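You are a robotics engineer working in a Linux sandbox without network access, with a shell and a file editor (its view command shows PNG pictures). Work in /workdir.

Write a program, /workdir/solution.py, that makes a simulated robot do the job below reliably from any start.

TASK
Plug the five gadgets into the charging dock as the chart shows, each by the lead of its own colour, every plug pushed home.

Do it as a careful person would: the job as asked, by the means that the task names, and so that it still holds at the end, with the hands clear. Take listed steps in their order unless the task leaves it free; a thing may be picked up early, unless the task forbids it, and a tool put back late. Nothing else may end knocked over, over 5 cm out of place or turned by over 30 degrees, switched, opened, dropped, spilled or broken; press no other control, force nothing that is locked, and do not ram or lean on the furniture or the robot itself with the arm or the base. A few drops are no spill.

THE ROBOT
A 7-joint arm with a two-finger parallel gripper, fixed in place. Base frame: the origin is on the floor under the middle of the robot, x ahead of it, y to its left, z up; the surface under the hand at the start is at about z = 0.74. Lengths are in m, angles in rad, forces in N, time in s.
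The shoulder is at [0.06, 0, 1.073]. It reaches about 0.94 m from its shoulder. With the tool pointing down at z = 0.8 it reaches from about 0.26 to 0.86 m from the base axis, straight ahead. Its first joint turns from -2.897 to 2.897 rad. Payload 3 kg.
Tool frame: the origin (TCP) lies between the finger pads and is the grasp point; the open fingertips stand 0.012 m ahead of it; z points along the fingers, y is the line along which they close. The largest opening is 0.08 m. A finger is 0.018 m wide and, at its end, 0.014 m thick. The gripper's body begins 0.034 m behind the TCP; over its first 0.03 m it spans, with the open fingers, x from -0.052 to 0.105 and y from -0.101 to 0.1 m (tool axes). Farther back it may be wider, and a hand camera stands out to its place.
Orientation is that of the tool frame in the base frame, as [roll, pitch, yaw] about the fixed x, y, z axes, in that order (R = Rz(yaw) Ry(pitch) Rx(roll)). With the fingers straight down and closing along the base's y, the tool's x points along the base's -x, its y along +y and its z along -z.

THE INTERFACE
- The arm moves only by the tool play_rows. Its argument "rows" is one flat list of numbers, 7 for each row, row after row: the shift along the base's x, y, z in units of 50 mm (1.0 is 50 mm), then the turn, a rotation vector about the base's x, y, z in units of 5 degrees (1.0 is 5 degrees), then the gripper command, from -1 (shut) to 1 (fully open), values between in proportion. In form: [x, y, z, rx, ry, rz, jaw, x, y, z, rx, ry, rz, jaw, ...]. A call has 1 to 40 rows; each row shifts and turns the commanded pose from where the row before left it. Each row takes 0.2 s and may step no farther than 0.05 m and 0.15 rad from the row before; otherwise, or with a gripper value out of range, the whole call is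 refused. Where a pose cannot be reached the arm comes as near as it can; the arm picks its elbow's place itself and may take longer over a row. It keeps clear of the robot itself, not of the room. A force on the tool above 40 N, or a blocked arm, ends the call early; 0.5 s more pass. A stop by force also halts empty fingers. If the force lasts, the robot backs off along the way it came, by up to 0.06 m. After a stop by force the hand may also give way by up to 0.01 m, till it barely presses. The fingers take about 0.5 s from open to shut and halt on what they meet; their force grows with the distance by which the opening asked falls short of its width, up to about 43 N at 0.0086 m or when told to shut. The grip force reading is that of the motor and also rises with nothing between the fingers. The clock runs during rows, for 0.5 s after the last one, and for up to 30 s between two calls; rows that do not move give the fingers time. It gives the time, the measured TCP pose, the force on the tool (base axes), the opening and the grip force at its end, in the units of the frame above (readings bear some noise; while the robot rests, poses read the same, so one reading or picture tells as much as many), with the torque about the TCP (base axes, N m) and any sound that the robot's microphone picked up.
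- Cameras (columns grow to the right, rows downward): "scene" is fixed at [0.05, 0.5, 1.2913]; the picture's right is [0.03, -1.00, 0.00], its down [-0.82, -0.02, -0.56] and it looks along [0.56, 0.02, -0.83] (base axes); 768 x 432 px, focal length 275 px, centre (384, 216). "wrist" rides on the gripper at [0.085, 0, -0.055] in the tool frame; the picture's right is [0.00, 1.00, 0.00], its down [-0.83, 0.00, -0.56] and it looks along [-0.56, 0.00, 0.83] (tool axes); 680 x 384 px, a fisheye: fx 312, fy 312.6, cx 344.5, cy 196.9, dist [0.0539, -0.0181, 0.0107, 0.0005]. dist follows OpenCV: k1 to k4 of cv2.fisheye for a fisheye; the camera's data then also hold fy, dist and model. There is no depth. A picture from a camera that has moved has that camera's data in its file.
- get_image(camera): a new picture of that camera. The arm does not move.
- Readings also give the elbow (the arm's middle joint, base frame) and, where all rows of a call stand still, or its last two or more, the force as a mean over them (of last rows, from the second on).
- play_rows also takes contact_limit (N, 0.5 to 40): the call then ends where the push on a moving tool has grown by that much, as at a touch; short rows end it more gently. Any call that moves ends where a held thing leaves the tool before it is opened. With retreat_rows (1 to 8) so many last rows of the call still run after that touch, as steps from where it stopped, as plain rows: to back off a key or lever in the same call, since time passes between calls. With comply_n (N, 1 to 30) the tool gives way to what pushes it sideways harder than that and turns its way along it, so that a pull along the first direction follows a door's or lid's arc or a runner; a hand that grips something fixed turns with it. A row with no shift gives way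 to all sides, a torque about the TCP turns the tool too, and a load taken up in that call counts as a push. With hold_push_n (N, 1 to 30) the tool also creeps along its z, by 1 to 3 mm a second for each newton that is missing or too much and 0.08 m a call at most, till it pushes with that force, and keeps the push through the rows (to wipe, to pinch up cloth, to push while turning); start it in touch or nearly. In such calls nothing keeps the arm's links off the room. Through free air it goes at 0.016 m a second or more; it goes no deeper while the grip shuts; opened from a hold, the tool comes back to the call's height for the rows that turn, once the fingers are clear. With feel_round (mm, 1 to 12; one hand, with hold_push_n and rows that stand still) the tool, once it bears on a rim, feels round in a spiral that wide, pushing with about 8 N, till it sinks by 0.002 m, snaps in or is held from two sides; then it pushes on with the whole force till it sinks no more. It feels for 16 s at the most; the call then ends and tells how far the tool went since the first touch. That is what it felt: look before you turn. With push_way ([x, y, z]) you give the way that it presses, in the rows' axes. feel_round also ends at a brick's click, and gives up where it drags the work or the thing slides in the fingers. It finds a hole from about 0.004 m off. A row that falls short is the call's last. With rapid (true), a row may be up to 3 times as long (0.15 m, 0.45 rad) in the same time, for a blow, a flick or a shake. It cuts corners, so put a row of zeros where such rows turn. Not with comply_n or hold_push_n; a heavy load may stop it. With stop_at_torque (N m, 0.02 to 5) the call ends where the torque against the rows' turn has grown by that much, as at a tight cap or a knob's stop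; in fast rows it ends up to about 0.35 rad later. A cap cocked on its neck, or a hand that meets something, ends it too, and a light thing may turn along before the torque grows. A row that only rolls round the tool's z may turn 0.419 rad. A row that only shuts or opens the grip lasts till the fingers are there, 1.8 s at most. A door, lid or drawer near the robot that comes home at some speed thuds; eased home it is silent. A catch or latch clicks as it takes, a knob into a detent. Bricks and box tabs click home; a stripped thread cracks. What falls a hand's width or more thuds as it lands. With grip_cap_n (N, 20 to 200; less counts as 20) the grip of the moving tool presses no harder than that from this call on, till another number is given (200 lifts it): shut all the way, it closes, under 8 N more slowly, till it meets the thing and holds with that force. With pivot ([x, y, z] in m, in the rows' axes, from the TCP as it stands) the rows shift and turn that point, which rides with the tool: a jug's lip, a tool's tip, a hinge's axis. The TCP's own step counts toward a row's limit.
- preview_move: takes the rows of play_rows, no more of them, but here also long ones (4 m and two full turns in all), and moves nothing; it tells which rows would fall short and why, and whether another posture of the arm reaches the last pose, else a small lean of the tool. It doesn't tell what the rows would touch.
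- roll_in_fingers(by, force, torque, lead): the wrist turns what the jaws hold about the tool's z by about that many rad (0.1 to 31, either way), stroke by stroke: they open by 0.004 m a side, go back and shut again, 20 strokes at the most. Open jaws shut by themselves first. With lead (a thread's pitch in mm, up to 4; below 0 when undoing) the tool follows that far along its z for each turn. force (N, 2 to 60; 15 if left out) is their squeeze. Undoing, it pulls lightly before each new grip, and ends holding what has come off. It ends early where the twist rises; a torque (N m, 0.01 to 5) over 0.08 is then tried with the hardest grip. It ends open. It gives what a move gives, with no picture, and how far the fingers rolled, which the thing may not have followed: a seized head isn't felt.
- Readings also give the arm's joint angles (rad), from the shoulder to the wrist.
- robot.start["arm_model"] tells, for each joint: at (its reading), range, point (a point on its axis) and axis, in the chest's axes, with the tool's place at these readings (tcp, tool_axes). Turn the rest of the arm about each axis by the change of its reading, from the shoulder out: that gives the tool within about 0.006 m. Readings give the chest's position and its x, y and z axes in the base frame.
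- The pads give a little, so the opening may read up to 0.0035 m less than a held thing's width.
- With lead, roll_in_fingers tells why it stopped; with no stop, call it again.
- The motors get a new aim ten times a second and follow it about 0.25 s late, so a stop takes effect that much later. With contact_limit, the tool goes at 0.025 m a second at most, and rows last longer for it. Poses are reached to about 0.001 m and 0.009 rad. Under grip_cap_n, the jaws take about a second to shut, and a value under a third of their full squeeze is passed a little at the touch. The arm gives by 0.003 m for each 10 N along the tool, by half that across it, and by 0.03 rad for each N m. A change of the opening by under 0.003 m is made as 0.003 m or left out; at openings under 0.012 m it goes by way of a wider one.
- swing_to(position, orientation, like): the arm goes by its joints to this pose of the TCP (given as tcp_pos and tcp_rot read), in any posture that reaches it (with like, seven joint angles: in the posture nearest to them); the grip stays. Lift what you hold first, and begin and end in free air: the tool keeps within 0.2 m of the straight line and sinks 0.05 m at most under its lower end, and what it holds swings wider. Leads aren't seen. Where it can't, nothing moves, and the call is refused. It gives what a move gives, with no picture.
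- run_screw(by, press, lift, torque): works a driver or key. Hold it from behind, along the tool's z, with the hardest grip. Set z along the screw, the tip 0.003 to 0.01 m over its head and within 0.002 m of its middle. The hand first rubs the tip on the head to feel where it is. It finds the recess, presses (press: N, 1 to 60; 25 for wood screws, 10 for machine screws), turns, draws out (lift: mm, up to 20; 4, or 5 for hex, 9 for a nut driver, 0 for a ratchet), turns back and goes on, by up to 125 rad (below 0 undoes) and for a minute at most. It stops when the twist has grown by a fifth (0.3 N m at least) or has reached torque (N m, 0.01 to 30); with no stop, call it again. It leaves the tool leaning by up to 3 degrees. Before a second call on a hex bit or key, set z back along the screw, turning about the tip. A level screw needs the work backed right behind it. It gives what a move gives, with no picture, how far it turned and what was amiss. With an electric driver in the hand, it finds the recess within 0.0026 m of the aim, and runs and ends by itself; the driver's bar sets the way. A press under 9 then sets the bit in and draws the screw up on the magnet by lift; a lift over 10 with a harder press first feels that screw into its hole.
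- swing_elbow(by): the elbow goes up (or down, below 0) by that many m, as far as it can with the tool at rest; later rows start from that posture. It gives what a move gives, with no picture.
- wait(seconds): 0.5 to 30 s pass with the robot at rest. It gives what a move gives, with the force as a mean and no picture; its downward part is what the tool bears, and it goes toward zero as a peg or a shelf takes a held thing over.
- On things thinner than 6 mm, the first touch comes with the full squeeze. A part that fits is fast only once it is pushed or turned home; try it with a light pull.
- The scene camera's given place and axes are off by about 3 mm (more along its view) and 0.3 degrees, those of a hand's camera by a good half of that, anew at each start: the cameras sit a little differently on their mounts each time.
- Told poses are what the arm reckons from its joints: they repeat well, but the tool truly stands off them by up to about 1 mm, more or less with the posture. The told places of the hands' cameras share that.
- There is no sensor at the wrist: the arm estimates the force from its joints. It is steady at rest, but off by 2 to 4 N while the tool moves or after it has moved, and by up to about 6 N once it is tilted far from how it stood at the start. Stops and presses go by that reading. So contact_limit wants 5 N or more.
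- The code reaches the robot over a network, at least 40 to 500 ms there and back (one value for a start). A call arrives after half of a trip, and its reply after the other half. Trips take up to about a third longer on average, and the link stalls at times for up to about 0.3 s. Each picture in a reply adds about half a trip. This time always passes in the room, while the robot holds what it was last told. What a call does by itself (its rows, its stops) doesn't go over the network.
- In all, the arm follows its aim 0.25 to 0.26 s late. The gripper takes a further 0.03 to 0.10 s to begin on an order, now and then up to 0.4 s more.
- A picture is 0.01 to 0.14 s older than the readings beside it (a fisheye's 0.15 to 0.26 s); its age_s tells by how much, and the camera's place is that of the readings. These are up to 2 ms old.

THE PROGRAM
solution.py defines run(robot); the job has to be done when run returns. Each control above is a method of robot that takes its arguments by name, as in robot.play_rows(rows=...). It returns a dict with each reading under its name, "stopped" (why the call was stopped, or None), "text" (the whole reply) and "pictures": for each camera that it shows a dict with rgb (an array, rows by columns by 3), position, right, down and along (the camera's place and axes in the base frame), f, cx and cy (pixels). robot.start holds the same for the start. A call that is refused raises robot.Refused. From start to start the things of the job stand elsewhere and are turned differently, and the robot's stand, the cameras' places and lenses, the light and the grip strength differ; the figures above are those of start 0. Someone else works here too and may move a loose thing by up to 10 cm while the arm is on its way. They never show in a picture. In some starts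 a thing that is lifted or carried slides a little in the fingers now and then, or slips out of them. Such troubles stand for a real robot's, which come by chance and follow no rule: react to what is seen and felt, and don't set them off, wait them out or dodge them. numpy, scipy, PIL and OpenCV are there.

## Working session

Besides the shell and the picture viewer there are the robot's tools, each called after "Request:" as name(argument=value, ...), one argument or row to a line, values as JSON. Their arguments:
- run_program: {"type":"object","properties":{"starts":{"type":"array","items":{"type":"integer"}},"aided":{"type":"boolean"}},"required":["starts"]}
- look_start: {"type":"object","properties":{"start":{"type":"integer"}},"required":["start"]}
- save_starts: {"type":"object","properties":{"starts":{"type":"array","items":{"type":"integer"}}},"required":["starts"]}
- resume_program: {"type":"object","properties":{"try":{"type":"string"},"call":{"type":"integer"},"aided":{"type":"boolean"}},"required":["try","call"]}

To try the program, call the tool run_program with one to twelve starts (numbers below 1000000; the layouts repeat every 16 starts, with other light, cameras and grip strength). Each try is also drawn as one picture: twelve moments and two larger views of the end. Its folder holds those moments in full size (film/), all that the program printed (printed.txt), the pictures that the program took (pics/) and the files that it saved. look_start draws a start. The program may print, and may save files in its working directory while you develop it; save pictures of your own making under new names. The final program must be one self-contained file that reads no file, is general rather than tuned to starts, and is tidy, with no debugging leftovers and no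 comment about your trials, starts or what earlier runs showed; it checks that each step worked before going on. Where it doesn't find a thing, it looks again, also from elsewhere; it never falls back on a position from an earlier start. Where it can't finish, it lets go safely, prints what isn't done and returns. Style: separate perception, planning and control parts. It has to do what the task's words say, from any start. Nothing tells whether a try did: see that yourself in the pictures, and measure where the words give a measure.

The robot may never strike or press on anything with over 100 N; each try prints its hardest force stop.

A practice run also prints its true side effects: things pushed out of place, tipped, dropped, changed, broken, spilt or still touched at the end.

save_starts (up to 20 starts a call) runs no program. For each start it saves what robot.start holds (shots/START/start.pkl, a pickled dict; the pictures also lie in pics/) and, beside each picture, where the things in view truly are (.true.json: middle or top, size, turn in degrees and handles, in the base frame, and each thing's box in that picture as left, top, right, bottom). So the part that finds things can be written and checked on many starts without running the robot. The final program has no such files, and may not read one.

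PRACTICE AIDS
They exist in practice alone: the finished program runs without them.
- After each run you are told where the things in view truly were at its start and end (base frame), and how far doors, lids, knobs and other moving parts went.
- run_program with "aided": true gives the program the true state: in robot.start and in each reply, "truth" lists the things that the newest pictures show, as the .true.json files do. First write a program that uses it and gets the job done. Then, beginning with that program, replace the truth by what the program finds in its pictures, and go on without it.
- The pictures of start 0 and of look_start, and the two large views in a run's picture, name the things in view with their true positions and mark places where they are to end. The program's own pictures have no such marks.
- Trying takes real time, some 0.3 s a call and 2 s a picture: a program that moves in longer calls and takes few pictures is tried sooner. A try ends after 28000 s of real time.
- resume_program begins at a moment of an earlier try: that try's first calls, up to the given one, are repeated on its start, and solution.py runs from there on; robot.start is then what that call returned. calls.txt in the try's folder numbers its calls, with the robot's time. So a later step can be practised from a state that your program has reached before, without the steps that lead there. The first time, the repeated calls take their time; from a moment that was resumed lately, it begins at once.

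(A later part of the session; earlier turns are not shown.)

```bash
cd /workdir; wc -l src/*.py dev/*.py; cat src/a_head.py src/b_cam.py
```

```text
   237 src/a_head.py
   155 src/b_cam.py
    98 src/c_dock.py
    27 src/d_gadgets.py
    29 src/e_chart.py
   156 src/f_plugs.py
    70 src/g_grip.py
    72 src/m_kin.py
    92 src/n_room.py
   240 src/o_plan.py
    94 src/s_arm.py
   342 src/t_skills.py
   166 src/u_job.py
  1778 dev/_all.py
    40 dev/base.py
    11 dev/build.py
    20 dev/col.py
    63 dev/d1.py
    30 dev/e1.py
    19 dev/e10.py
    13 dev/e11.py
    27 dev/e12.py
    20 dev/e13.py
    33 dev/e14.py
    10 dev/e15.py
     7 dev/e16.py
    31 dev/e2.py
    22 dev/e3.py
    17 dev/e4.py
    27 dev/e5.py
    28 dev/e6.py
    11 dev/e7.py
    21 dev/e8.py
    20 dev/e9.py
     4 dev/ed.py
     9 dev/exp.py
    41 dev/geo.py
    47 dev/kin.py
    14 dev/last.py
    59 dev/lib.py
    27 dev/m1.py
    18 dev/m2.py
    44 dev/m3.py
     6 dev/m4.py
    18 dev/m5.py
    35 dev/m6.py
    15 dev/mont.py
    10 dev/t1.py
     8 dev/t10.py
    13 dev/t11.py
    10 dev/t12.py
     9 dev/t13.py
    10 dev/t14.py
     6 dev/t15.py
    16 dev/t16.py
     8 dev/t17.py
    20 dev/t18.py
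    15 dev/t19.py
    17 dev/t2.py
    12 dev/t20.py
    20 dev/t21.py
    21 dev/t22.py
    15 dev/t23.py
     7 dev/t24.py
    13 dev/t3.py
     5 dev/t4.py
    12 dev/t5.py
     8 dev/t6.py
     7 dev/t7.py
    17 dev/t8.py
    11 dev/t9.py
    19 dev/x1.py
    17 dev/x2.py
    19 dev/x3.py
  4708 total
"""Plug five gadgets into a charging dock, each by the lead of its own colour, as a chart shows.

A plug lies flat but has to go in upright. So each one is picked up with a leaning hand, stood on its
tip on the table and turned in the fingers till it points almost along them, and then tapped into its
socket and pushed home. The wide plug of a lead goes first, then the small one.

Parts: geometry and models of the things, perception, planning, control, and the job itself.
"""
import collections
import functools
import itertools
from dataclasses import dataclass, field, replace

import cv2
import numpy as np
from scipy.optimize import least_squares
from scipy.spatial.transform import Rotation

# ======================================================================================================
# Geometry and models
# ======================================================================================================

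UP = np.array([0.0, 0.0, 1.0])
TABLE_Z = 0.74                                  # as told for the robot; measured later on

# The dock, from the middle of its third slot: along the row of slots, toward the back, up.
SLOT_PITCH = 0.034
DOCK_HEIGHT = 0.0336
DOCK_TOP = (-0.088, 0.088, -0.034, 0.020)
DIGIT_ROW = -0.021

# Room taken by the fixed things, as a low and a high corner in the dock's frame, from the table up.
DOCK_BOX = np.array([[-0.089, -0.035, 0.0], [0.115, 0.021, 0.034]])
DOCK_PLATE = np.array([[-0.097, -0.043, 0.0], [0.115, 0.056, 0.009]])
RACK_BOX = np.array([[-0.205, 0.052, 0.0], [0.205, 0.106, 0.042]])
CHART_FOOT = np.array([[-0.3, 0.12, 0.0], [0.3, 0.5, 0.09]])
CHART_TOP = np.array([[-0.3, 0.21, 0.0], [0.3, 0.5, 0.27]])

# Shares of red, green and blue in a colour, once the dock's top is made grey.
COLOURS = {"red": (0.60, 0.205, 0.195), "green": (0.235, 0.455, 0.31), "blue": (0.18, 0.295, 0.525),
           "pink": (0.417, 0.264, 0.319), "yellow": (0.477, 0.395, 0.128)}
BRIGHTNESS = {"red": 0.39, "green": 0.45, "blue": 0.4, "pink": 0.9, "yellow": 0.8}
GLOSS = 0.15                                    # the most white that a glint is taken to add
BACKGROUNDS = ((0.43, 0.337, 0.233), (0.333, 0.333, 0.334), (0.475, 0.31, 0.215), (0.30, 0.33, 0.37),
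               (0.39, 0.32, 0.29))


def prism(back, front, width, thickness, radius):
    """Points that span a bar along x whose long edges are rounded."""
    angles = np.radians([0, 45, 90])
    corner = np.column_stack([width / 2 - radius * (1 - np.cos(angles)), thickness / 2 - radius * (1 - np.sin(angles))])
    return np.array([[x, sy * y, sz * z] for x in (back, front) for y, z in corner for sy in (-1, 1) for sz in (-1, 1)])


@dataclass(frozen=True)
class Shape:
    """A kind of plug. Its own axes: x toward the tip, y across its width, z through its thickness."""
    length: float
    width: float
    thickness: float
    tip: float
    tip_width: float
    tip_thickness: float
    rounding: float

    @property
    def hole(self):
        return self.tip_width + 0.001, self.tip_thickness + 0.001

    @property
    def diagonal(self):
        return np.hypot(self.width - 2 * self.rounding, self.thickness - 2 * self.rounding) + 2 * self.rounding

    def parts(self):
        end = self.length / 2
        return (prism(-end, end, self.width, self.thickness, self.rounding),
                prism(-end - BOOT, -end, 0.0056, 0.0056, 0.0028),
                prism(end, end + self.tip, self.tip_width, self.tip_thickness, min(self.rounding, self.tip_thickness / 2)))


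WIDE = Shape(0.0255, 0.016, 0.0086, 0.012, 0.012, 0.0045, 0.0012)
SMALL_FLAT = Shape(0.0235, 0.012, 0.008, 0.007, 0.0083, 0.0026, 0.0012)
SMALL_ROUND = Shape(0.0235, 0.010, 0.010, 0.010, 0.004, 0.004, 0.005)
CORD = Shape(0.018, 0.0035, 0.0035, 0.0, 0.0035, 0.0035, 0.00175)      # a piece of cord, to be taken like a plug
LEAD_LENGTH = 0.38
BOOT = 0.0085                                   # the sleeve between a plug's body and its cord
HOLD_BEHIND = 0.009                             # how far behind its middle a plug is held


def unit(v):
    v = np.asarray(v, float)
    return v / np.linalg.norm(v)


def level(v):
    """The horizontal direction of v."""
    return unit([v[0], v[1], 0.0])


def turn(rotvec):
    return Rotation.from_rotvec(rotvec).as_matrix()


def turn_between(r_from, r_to):
    return Rotation.from_matrix(r_to @ r_from.T).as_rotvec()


def tool_axes(heading, lean=0.0):
    """Tool axes with x toward heading and the fingers down, swung toward heading by lean (degrees)."""
    h, t = level(heading), np.radians(lean)
    x, z = h * np.cos(t) + UP * np.sin(t), h * np.sin(t) - UP * np.cos(t)
    return np.column_stack([x, np.cross(z, x), z])


def tool_lean(axes):
    return np.degrees(np.arctan2(axes[2, 0], -axes[2, 2]))


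@dataclass
class Site:
    """The dock's frame: origin in its third slot, 'along' from slot 1 to 5, 'back' toward the gadgets."""
    origin: np.ndarray
    yaw: float

    @property
    def along(self):
        return np.array([np.cos(self.yaw), np.sin(self.yaw), 0.0])

    @property
    def back(self):
        return np.cross(UP, self.along)

    @property
    def table(self):
        return self.origin[2] - DOCK_HEIGHT

    def at(self, along, back, height):
        """A point by its place in this frame and its height over the table."""
        return self.origin + along * self.along + back * self.back + (height - DOCK_HEIGHT) * UP

    def local(self, points):
        return (np.asarray(points) - self.at(0, 0, 0)) @ np.column_stack([self.along, self.back, UP])

    def heading(self, degrees):
        """A horizontal direction: 0 is to the front, 90 along the slots, -90 the other way."""
        a = np.radians(degrees)
        return np.sin(a) * self.along - np.cos(a) * self.back

    def slot(self, number):
        return self.at((number - 3) * SLOT_PITCH, 0, DOCK_HEIGHT)


@dataclass
class Socket:
    """The middle of a hole's mouth, and the plug that it takes."""
    place: np.ndarray
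    shape: Shape


@dataclass
class Plug:
    """The middle of a plug's body and its axes: x toward the tip, y across its width or, on edge, its thickness."""
    shape: Shape
    centre: np.ndarray
    axes: np.ndarray
    on_edge: bool = False
    misfit: float = 0.0

    @property
    def axis(self):
        return self.axes[:, 0]

    @property
    def across(self):
        return self.shape.thickness if self.on_edge else self.shape.width

    @property
    def height(self):
        return self.shape.width if self.on_edge else self.shape.thickness

    @property
    def tip(self):
        return self.centre + (self.shape.length / 2 + self.shape.tip) * self.axis

    @property
    def hold(self):
        """The point of its axis by which it is held."""
        return self.centre - HOLD_BEHIND * self.axis

    @property
    def bottom(self):
        return self.parts()[2][:, 2].min()

    def parts(self):
        """The corners of the body, the boot and the metal tip."""
        return [(part[:, [0, 2, 1]] if self.on_edge else part) @ self.axes.T + self.centre for part in self.shape.parts]

    def carried(self, position, axes):
        """From the tool's frame to the room, with the tool at this pose."""
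        return replace(self, centre=position + axes @ self.centre, axes=axes @ self.axes)

    def seen_from(self, position, axes):
        """From the room to the frame of the tool at this pose."""
        return replace(self, centre=(self.centre - position) @ axes, axes=axes.T @ self.axes)


@dataclass
class Bench:
    """What is known of the fixed things: the dock, the gadgets' sockets, and the plugs that are home."""
    site: Site
    sockets: dict = field(default_factory=dict)
    seated: list = field(default_factory=list)

    def is_taken(self, socket):
        return any(np.linalg.norm(socket.place - seated.place) < 0.005 for seated in self.seated)

    def _box(self, socket, along, back, low, high):
        """A box is a low and a high corner in the dock's frame."""
        return self.site.local(socket.place) + np.array([[-along, -back, low], [along, back, high]])

    def gadget_boxes(self):
        return [self._box(s, 0.036, 0.017, self.site.table - s.place[2], 0.0) for s in self.sockets.values()]

    def seated_boxes(self):
        bodies = [self._box(s, s.shape.width / 2, s.shape.thickness / 2, 0.0, s.shape.length) for s in self.seated]
        return bodies + [self._box(s, 0.0028, 0.0028, s.shape.length, s.shape.length + BOOT) for s in self.seated]

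    def boxes(self):
        return [DOCK_BOX, DOCK_PLATE, RACK_BOX, CHART_FOOT, CHART_TOP] + self.gadget_boxes() + self.seated_boxes()

    def coloured_things(self):
        """The corners of the things that bear the leads' colours but are no loose plugs."""
        return [np.array([self.site.at(*corner) for corner in itertools.product(*(box + [[-0.003], [0.003]]).T)])
                for box in self.gadget_boxes() + self.seated_boxes()]


# ======================================================================================================
# Perception
# ======================================================================================================

@dataclass
class Lens:
    """What is learnt about the wrist camera: its offset and turn on its mount, and what white looks like."""
    mount: np.ndarray = field(default_factory=lambda: np.zeros(6))
    white: np.ndarray = field(default_factory=lambda: np.full(3, 200.0))


def disc(size):
    return cv2.getStructuringElement(cv2.MORPH_ELLIPSE, (size, size))


def shares_of(image):
    lifted = image + np.float32(0.012)
    return lifted / lifted.sum(2, keepdims=True)


def local_mean(image, weight):
    """For each pixel, the weighted mean colour of its nearer surroundings."""
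    stack = np.dstack([image * weight[..., None], weight]).astype(np.float32)
    blurred = cv2.GaussianBlur(stack, (0, 0), 1.5) + 0.02 * cv2.GaussianBlur(stack, (0, 0), 4)
    return blurred[..., :3] / (blurred[..., 3:] + 1e-9)


class View:
    """A picture with its camera."""

    def __init__(self, picture, lens=None):
        self.rgb = np.ascontiguousarray(picture["rgb"])
        u, _, vt = np.linalg.svd(np.array([picture["right"], picture["down"], picture["along"]], float))
        self.told_place, self.told_axes = np.array(picture["position"], float), u @ vt
        self.focal = np.array([picture["f"], picture.get("fy", picture["f"])], float)
        self.middle = np.array([picture["cx"], picture["cy"]], float)
        self.dist = np.array(picture["dist"], float) if picture.get("model") == "fisheye" else None
        self.use(lens or Lens())

    def use(self, lens):
        self.lens, self.maps = lens, {}
        self.place = self.told_place + lens.mount[:3] @ self.told_axes
        self.axes = turn(lens.mount[3:]) @ self.told_axes

    def _bend(self, angle):
        a2, k = angle * angle, self.dist
        return 1 + a2 * (k[0] + a2 * (k[1] + a2 * (k[2] + a2 * k[3])))

    def project(self, points):
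        q = (np.asarray(points, float) - self.place) @ self.axes.T
        if self.dist is None:
            return q[..., :2] / np.maximum(q[..., 2:], 1e-6) * self.focal + self.middle
        r = np.hypot(q[..., 0], q[..., 1])
        angle = np.arctan2(r, q[..., 2])
        return q[..., :2] * (angle * self._bend(angle) / np.maximum(r, 1e-12))[..., None] * self.focal + self.middle

    def ray(self, pixels):
        m = (np.asarray(pixels, float) - self.middle) / self.focal
        r = np.hypot(m[..., 0], m[..., 1])
        angle = np.arctan(r)
        if self.dist is not None:
            for _ in range(12):
                angle = r / self._bend(angle)
        q = np.concatenate([m * (np.sin(angle) / np.maximum(r, 1e-12))[..., None], np.cos(angle)[..., None]], -1)
        return q @ self.axes

    def on_plane(self, pixels, point, normal=UP):
        ray = self.ray(pixels)
        return self.place + ray * (((point - self.place) @ normal) / (ray @ normal))[..., None]

    def shows(self, points, margin=4):
        p = self.project(points)
        h, w = self.rgb.shape[:2]
        return (p[..., 0] > margin) & (p[..., 0] < w - 1 - margin) & (p[..., 1] > margin) & (p[..., 1] < h - 1 - margin)

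    def sample(self, image, points):
        """The image at a two-dimensional array of points in the room; zero outside the picture."""
        p = self.project(points).astype(np.float32)
        return cv2.remap(image, p[..., 0], p[..., 1], cv2.INTER_LINEAR)

    def _balanced(self):
        if "balanced" not in self.maps:
            smooth = cv2.GaussianBlur(self.rgb.astype(np.float32), (0, 0), 0.7)
            self.maps["balanced"] = smooth / self.lens.white.astype(np.float32)
        return self.maps["balanced"]

    @property
    def light(self):
        """Brightness; the dock's top is about 1."""
        if "light" not in self.maps:
            self.maps["light"] = self._balanced().mean(2)
        return self.maps["light"]

    def colour(self, name):
        """How much each pixel is of this colour rather than of any other or of the room, 0 to 1."""
        if name not in self.maps:
            gloss = np.clip(self.light - 0.7 * BRIGHTNESS[name], 0, GLOSS)
            shares = shares_of(np.maximum(self._balanced() - gloss[..., None], 0))
            own, result = np.array(COLOURS[name]), np.ones(self.rgb.shape[:2], np.float32)
            for other in [c for n, c in COLOURS.items() if n != name] + list(BACKGROUNDS):
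                step = (own - other) / ((own - other) @ (own - other))
                result = np.minimum(result, shares @ step.astype(np.float32) - np.float32(step @ other))
            lit = np.clip(self.light / BRIGHTNESS[name] / 0.12 - 1, 0, 1)
            self.maps[name] = np.clip((result - 0.5) * 1.7 + 0.5, 0, 1) * lit
        return self.maps[name]

    def cover(self, name):
        """The share of each pixel that things of this colour cover: edges are unmixed from what lies either side."""
        if ("cover", name) not in self.maps:
            image, rough = self.rgb.astype(np.float32), self.colour(name)
            body = (rough > 0.5).astype(np.uint8)
            core, near = cv2.erode(body, disc(3)), cv2.dilate(body, disc(5))
            inner = local_mean(image, cv2.erode(body, disc(5)) + 0.02 * core + 0.0005 * body)
            outer = local_mean(image, 1.0 - near)
            ii, oo, io, pi, po = ((a * b).sum(2) for a, b in ((inner, inner), (outer, outer), (inner, outer), (image, inner), (image, outer)))
            own, other = np.maximum(pi * oo - po * io, 0), np.maximum(po * ii - pi * io, 0)
            share = own / (own + other + 1e-3)
            self.maps["cover", name] = np.where(cv2.erode(body, disc(5)), 1, share * near).astype(np.float32)
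        return self.maps["cover", name]

    def thin(self, name):
        """Where a line of this colour runs that is too thin to show its colour in full."""
        if ("thin", name) not in self.maps:
            own, around = (shares_of(image) for image in (self._balanced(), cv2.medianBlur(self.rgb, 13) / self.lens.white))
            ways = [np.array(colour) - around for colour in COLOURS.values()]
            sizes = np.array([np.linalg.norm(way, axis=2) + 1e-6 for way in ways])
            gone = np.array([((own - around) * way).sum(2) for way in ways]) / sizes
            for k, colour in enumerate(COLOURS):
                plain = (gone[k] > 0.3 * sizes[k]) & (sizes[k] > 0.08) & (self.light > 0.25 * BRIGHTNESS[colour])
                self.maps["thin", colour] = plain & (gone[k] > 0.9 * np.linalg.norm(own - around, axis=2))
        return self.maps["thin", name]

    def covered_by(self, things):
        """The pixels of these convex things, each given by its corners."""
        mask = np.zeros(self.rgb.shape[:2], np.uint8)
        for corners in things:
            points = np.vstack([corners, (corners[:, None] + corners[None]).reshape(-1, 3) / 2])
            cv2.fillConvexPoly(mask, cv2.convexHull(np.round(self.project(points)).astype(np.int32)), 1)
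        return mask > 0


def sheet(centre, right, up, half_width, half_height, step):
    """A grid of points on a plane, laid out like a picture of it."""
    nx, ny = int(round(half_width / step)), int(round(half_height / step))
    x, y = np.meshgrid(np.arange(-nx, nx + 1) * step, np.arange(ny, -ny - 1, -1) * step)
    return centre + x[..., None] * right + y[..., None] * up


def meeting_point(views, pixels):
    """Where the rays through these pixels meet, and by how much the worst of them misses."""
    across = [np.eye(3) - np.outer(r, r) for r in (v.ray(p) for v, p in zip(views, pixels))]
    point = np.linalg.lstsq(sum(across), sum(a @ v.place for a, v in zip(across, views)), rcond=None)[0]
    return point, max(np.linalg.norm(a @ (point - v.place)) for a, v in zip(across, views))
```

```bash
cd /workdir; cat src/f_plugs.py src/g_grip.py
```

```text
WORST_MISFIT = 0.3


def outline_distance(pixels, corners):
    """How far pixels lie outside the convex outline of these corners; negative inside."""
    hull = corners[cv2.convexHull(corners.astype(np.float32), returnPoints=False)[:, 0]]
    edges = np.roll(hull, -1, 0) - hull
    normals = np.column_stack([edges[:, 1], -edges[:, 0]]) / (np.linalg.norm(edges, axis=1, keepdims=True) + 1e-9)
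    return (pixels @ normals.T - (normals * hull).sum(1)).max(1)


class Patch:
    """The colour around a plug in one view, to be compared with the model of that plug."""

    def __init__(self, view, colour, plug, margin):
        self.view = view
        corners = view.project(np.vstack(plug.parts()))
        scale = view.focal[0] / np.linalg.norm(plug.centre - view.place)
        pad, stride = margin * scale, max(1, int(scale / 1400))
        low = np.maximum(corners.min(0) - pad, 0).astype(int)
        high = np.maximum(np.minimum(corners.max(0) + pad, view.rgb.shape[1::-1]).astype(int), low)
        pixels = np.mgrid[low[0]:high[0]:stride, low[1]:high[1]:stride].reshape(2, -1).T
        self.pixels = pixels[outline_distance(pixels, corners) < pad]
        at = (self.pixels[:, 1], self.pixels[:, 0])
        self.seen = view.cover(colour)[at]
        body = (view.cover(colour) > 0.4).astype(np.uint8)
        under_a_cord = cv2.morphologyEx(body, cv2.MORPH_CLOSE, disc(int(0.003 * scale) * 2 + 1)) > body
        self.weight = np.where(under_a_cord[at], 0.3, 1.0)

    def model(self, plug):
        body, boot, tip = (np.clip(0.5 - outline_distance(self.pixels, self.view.project(part)) / 2.5, 0, 1)
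                           for part in plug.parts())
        tip_in_front = (self.view.place - plug.centre) @ plug.axis > plug.shape.length / 2
        return np.maximum(body, boot) * (1 - tip * tip_in_front)

    def errors(self, plug):
        return (self.model(plug) - self.seen) * self.weight

    def misfit(self, plug):
        """The wrongly coloured area as a share of the plug's outline."""
        area = (self.model(plug) * self.weight).sum()
        return float((self.errors(plug) ** 2).sum() / area) if area > 20 else 9.0


def fit_plug(views, colour, guess, spread, margin=0.005):
    """Fits a plug's pose to its colour in these views.

    spread tells how far it may be from the guess: along its own axes (m) and about them (rad), at the point
    by which it is held."""
    patches = [Patch(view, colour, guess, margin) for view in views]

    def pose(x):
        step = (x - 1) * spread
        axes = guess.axes @ turn(step[3:])
        return replace(guess, centre=guess.hold + guess.axes @ step[:3] + HOLD_BEHIND * axes[:, 0], axes=axes)

    def errors(x):
        plug = pose(x)
        return np.concatenate([0.5 * patch.errors(plug) for patch in patches] + [x - 1])

    plug = pose(least_squares(errors, np.ones(6), diff_step=0.01, max_nfev=15, ftol=1e-3).x)
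    return replace(plug, misfit=float(np.mean([patch.misfit(plug) for patch in patches])))


def lying(shape, place, heading, table, on_edge=False):
    """A plug that lies on the table under place."""
    x = level(heading)
    centre = np.array([place[0], place[1], table + (shape.width if on_edge else shape.thickness) / 2])
    return Plug(shape, centre, np.column_stack([x, np.cross(UP, x), UP]), on_edge)


def ways_to_lie(shape):
    return [False] if shape.width == shape.thickness else [False, True]


def table_paint(view, bench, colour, step):
    """Where this colour shows, as if it all lay on the table: a grid of points and a mask."""
    site = bench.site
    grid = sheet(site.at(0, -0.07, 0.004), site.along, site.back, 0.48, 0.2, step)
    loose = np.maximum(view.cover(colour), view.thin(colour)) * ~view.covered_by(bench.coloured_things())
    return grid, (view.sample(loose, grid) > 0.4).astype(np.uint8)


def thick_spots(view, bench, colour):
    """Where this colour is thicker than a cord: the middle and the direction of each spot."""
    step = 0.0005
    grid, paint = table_paint(view, bench, colour, step)
    thick = cv2.morphologyEx(cv2.morphologyEx(paint, cv2.MORPH_CLOSE, disc(11)), cv2.MORPH_OPEN, disc(15))
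    count, labels, stats, _ = cv2.connectedComponentsWithStats(thick)
    spots = [grid[labels == k] for k in range(1, count) if 70e-6 < stats[k, cv2.CC_STAT_AREA] * step ** 2 < 1500e-6]
    return [(points.mean(0), np.linalg.eigh(np.cov(points.T))[1][:, 2]) for points in spots]


def find_plugs(views, bench, colour, shapes):
    """The loose plugs of this colour and of these shapes: the best fit for each shape that is seen."""
    spots = [(view, *spot) for view in views for spot in thick_spots(view, bench, colour)]
    spots.sort(key=lambda s: np.linalg.norm(s[0].place - s[1]))
    fits = []
    for k, (view, place, direction) in enumerate(spots):
        if all(np.linalg.norm(place - earlier[1]) > 0.012 for earlier in spots[:k]):
            poses = [lying(shape, place, sign * direction, bench.site.table, on_edge)
                     for shape in shapes for sign in (1, -1) for on_edge in ways_to_lie(shape)]
            fits += [(k, fit_plug([view], colour, pose, (0.004, 0.002, 0.001, 0.05, 0.07, 0.1), 0.007)) for pose in poses]
    choices = [[(-1 - i, None)] + [fit for fit in fits if fit[1].shape == shape] for i, shape in enumerate(shapes)]
    distinct = (choice for choice in itertools.product(*choices) if len({k for k, _ in choice}) == len(shapes))
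    best = min(distinct, key=lambda choice: sum(plug.misfit if plug else WORST_MISFIT for _, plug in choice))
    return {plug.shape: plug for _, plug in best if plug}


def refit_lying(views, bench, colour, plug):
    """A plug's pose from closer views, whether it lies flat or on edge."""
    poses = [lying(plug.shape, plug.centre, plug.axis, bench.site.table, on_edge) for on_edge in ways_to_lie(plug.shape)]
    return min((fit_plug(views, colour, pose, (0.003, 0.003, 0.002, 0.06, 0.1, 0.1)) for pose in poses), key=lambda p: p.misfit)


def follow_cord(views, bench, colour, plug):
    """Pieces of the cord that lie on the table, from this plug on, each with its distance along the cord."""
    views = sorted(views, key=lambda view: np.linalg.norm(view.place - plug.centre))
    points, second = (grid[paint > 0] for grid, paint in (table_paint(view, bench, colour, 0.001) for view in views[:2]))
    place, way, distance, pieces = plug.centre - 0.016 * plug.axis, -level(plug.axis), 0.016, []
    while distance < 0.22:
        offsets = (points - place) * (1, 1, 0)
        lengths = np.linalg.norm(offsets, axis=1)
        ahead = offsets[(lengths > 0.005) & (lengths < 0.014) & (offsets @ way > 0.7 * lengths)]
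        if len(ahead) < 4:
            break
        step = ahead.mean(0)
        place, way, distance = place + step, unit(step), distance + np.linalg.norm(step)
        if np.linalg.norm((second - place)[:, :2], axis=1).min(initial=1.0) < 0.005:
            pieces.append((lying(CORD, place - HOLD_BEHIND * way, -way, bench.site.table), distance))
    return pieces


def clutter(views, bench):
    """Points on the leads that lie about, each from the view that is nearest to it."""
    points = []
    for view, colour in itertools.product(views, COLOURS):
        grid, paint = table_paint(view, bench, colour, 0.001)
        thick = cv2.morphologyEx(paint, cv2.MORPH_OPEN, disc(7))
        found = (grid + 0.005 * thick[..., None] * UP)[::2, ::2][paint[::2, ::2] > 0]
        distances = [np.linalg.norm(found - other.place, axis=1) for other in views]
        points.append(found[np.argmin(distances, 0) == views.index(view)])
    return np.vstack(points)


def crossings_over(views, bench, colour, plug):
    """How often the lead of this plug passes under other leads."""
    view = min(views, key=lambda v: np.linalg.norm(v.place - plug.centre))
    grid, own = table_paint(view, bench, colour, 0.001)
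    others = np.max([table_paint(view, bench, other, 0.001)[1] for other in COLOURS if other != colour], 0)
    heaps = cv2.connectedComponents(own | cv2.dilate(others, disc(7)))[1]
    under_plug = heaps[np.linalg.norm(grid - plug.centre, axis=2) < 0.008].max()
    areas = cv2.connectedComponentsWithStats(own * (heaps == under_plug))[2][1:, cv2.CC_STAT_AREA]
    return int((areas > 40).sum()) - 1


def slid(grip, across=0.0, along=0.0, angle=0.0):
    """A held plug after it has slid and turned between the pads."""
    axes = turn([0, angle, 0]) @ grip.axes
    hold = grip.hold + along * grip.axis + across * np.cross([0, 1.0, 0], grip.axis)
    return replace(grip, centre=hold + HOLD_BEHIND * axes[:, 0], axes=axes)


def facing(plug, eye):
    """The normal of the held plug's side that is turned to the camera."""
    return plug.axes[:, 2] * np.sign((eye - plug.centre) @ plug.axes[:, 2])


class Shoulder:
    """The line of sight past the end of a held plug's body, where its colour gives way to the metal."""

    def __init__(self, view, pose, colour, grip):
        plug, self.ray = grip.carried(*pose), None
        steps = np.arange(-0.014, 0.014, 0.0001)
        line = plug.centre + (plug.shape.length / 2 + steps[:, None]) * plug.axis + plug.height / 2 * facing(plug, view.place)
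        strip = line[:, None] + np.linspace(-0.001, 0.001, 7)[:, None] * plug.axes[:, 1]
        coloured = view.sample(view.colour(colour), strip).mean(1)
        drop = np.convolve(coloured, np.r_[-np.ones(30), np.ones(30)] / 30, "same")[30:-30]
        if drop.max() < 0.5:
            return
        k = 30 + int(drop.argmax())
        paint = view.sample((view.rgb / view.lens.white).astype(np.float32), strip).mean(1) @ (np.array(COLOURS[colour]) - 1 / 3)
        for _ in range(2):
            body, metal = paint[max(k - 20, 0):k - 10].mean(), paint[k + 10:k + 20].mean()
            end = k - 10.5 + np.clip((paint[k - 10:k + 10] - metal) / (body - metal), 0, 1).sum()
            k = int(np.clip(round(end), 20, len(steps) - 21))
        self.eye = (view.place - pose[0]) @ pose[1]
        self.ray = unit(line[0] + end * 0.0001 * plug.axis - view.place) @ pose[1]

    def miss(self, grip):
        """How far the body of this plug ends beyond that line."""
        radius = 0.0012
        corner = grip.centre + (grip.shape.length / 2 - radius) * grip.axis + (grip.height / 2 - radius) * facing(grip, self.eye)
        return (corner - self.eye) @ unit(grip.axis - (grip.axis @ self.ray) * self.ray) + radius


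def centred(view, pose, colour, grip):
    """The grip, with its place across the fingers as the camera sees it against the table."""
    plug, reach = grip.carried(*pose), grip.shape.diagonal / 2 + 0.0015
    offsets = np.linspace(-reach, reach, 81)
    line = plug.centre + (plug.shape.length / 2 - np.array([[0.003], [0.004], [0.005]])) * plug.axis
    cover = view.sample(view.cover(colour), line[:, None] + offsets[:, None] * pose[1][:, 1]).mean(0) + 1e-6
    centre = grip.centre.copy()
    centre[1] = np.clip(centre[1] + cover @ offsets / cover.sum(), -0.0015, 0.0015)
    return replace(grip, centre=centre)


def fit_grip(grip, spread, errors):
    """The way that the plug sits between the pads, within spread (across, along, angle), by these weighted errors."""
    x = least_squares(lambda x: np.r_[x, errors(slid(grip, *(x * spread)))], np.zeros(3)).x
    return slid(grip, *(x * spread))


def locate_hole(grip, spread, shoulder, touched, guess, sighting):
    """The grip and the hole's place together: from the plug's shoulder, a touch beside the hole and a sighting of it."""
    def model(x):
        return slid(grip, *(x[:3] * spread)), guess + 0.0007 * x[3:]

    def errors(x):
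        held, hole = model(x)
        seen = (sighting[0].project(hole) - sighting[1]) / 0.5 if sighting else []
        return np.r_[x, shoulder.miss(held) / 0.00015, (held.carried(*touched).bottom - hole[2]) / 0.00015, seen]

    return model(least_squares(errors, np.zeros(6)).x)
```

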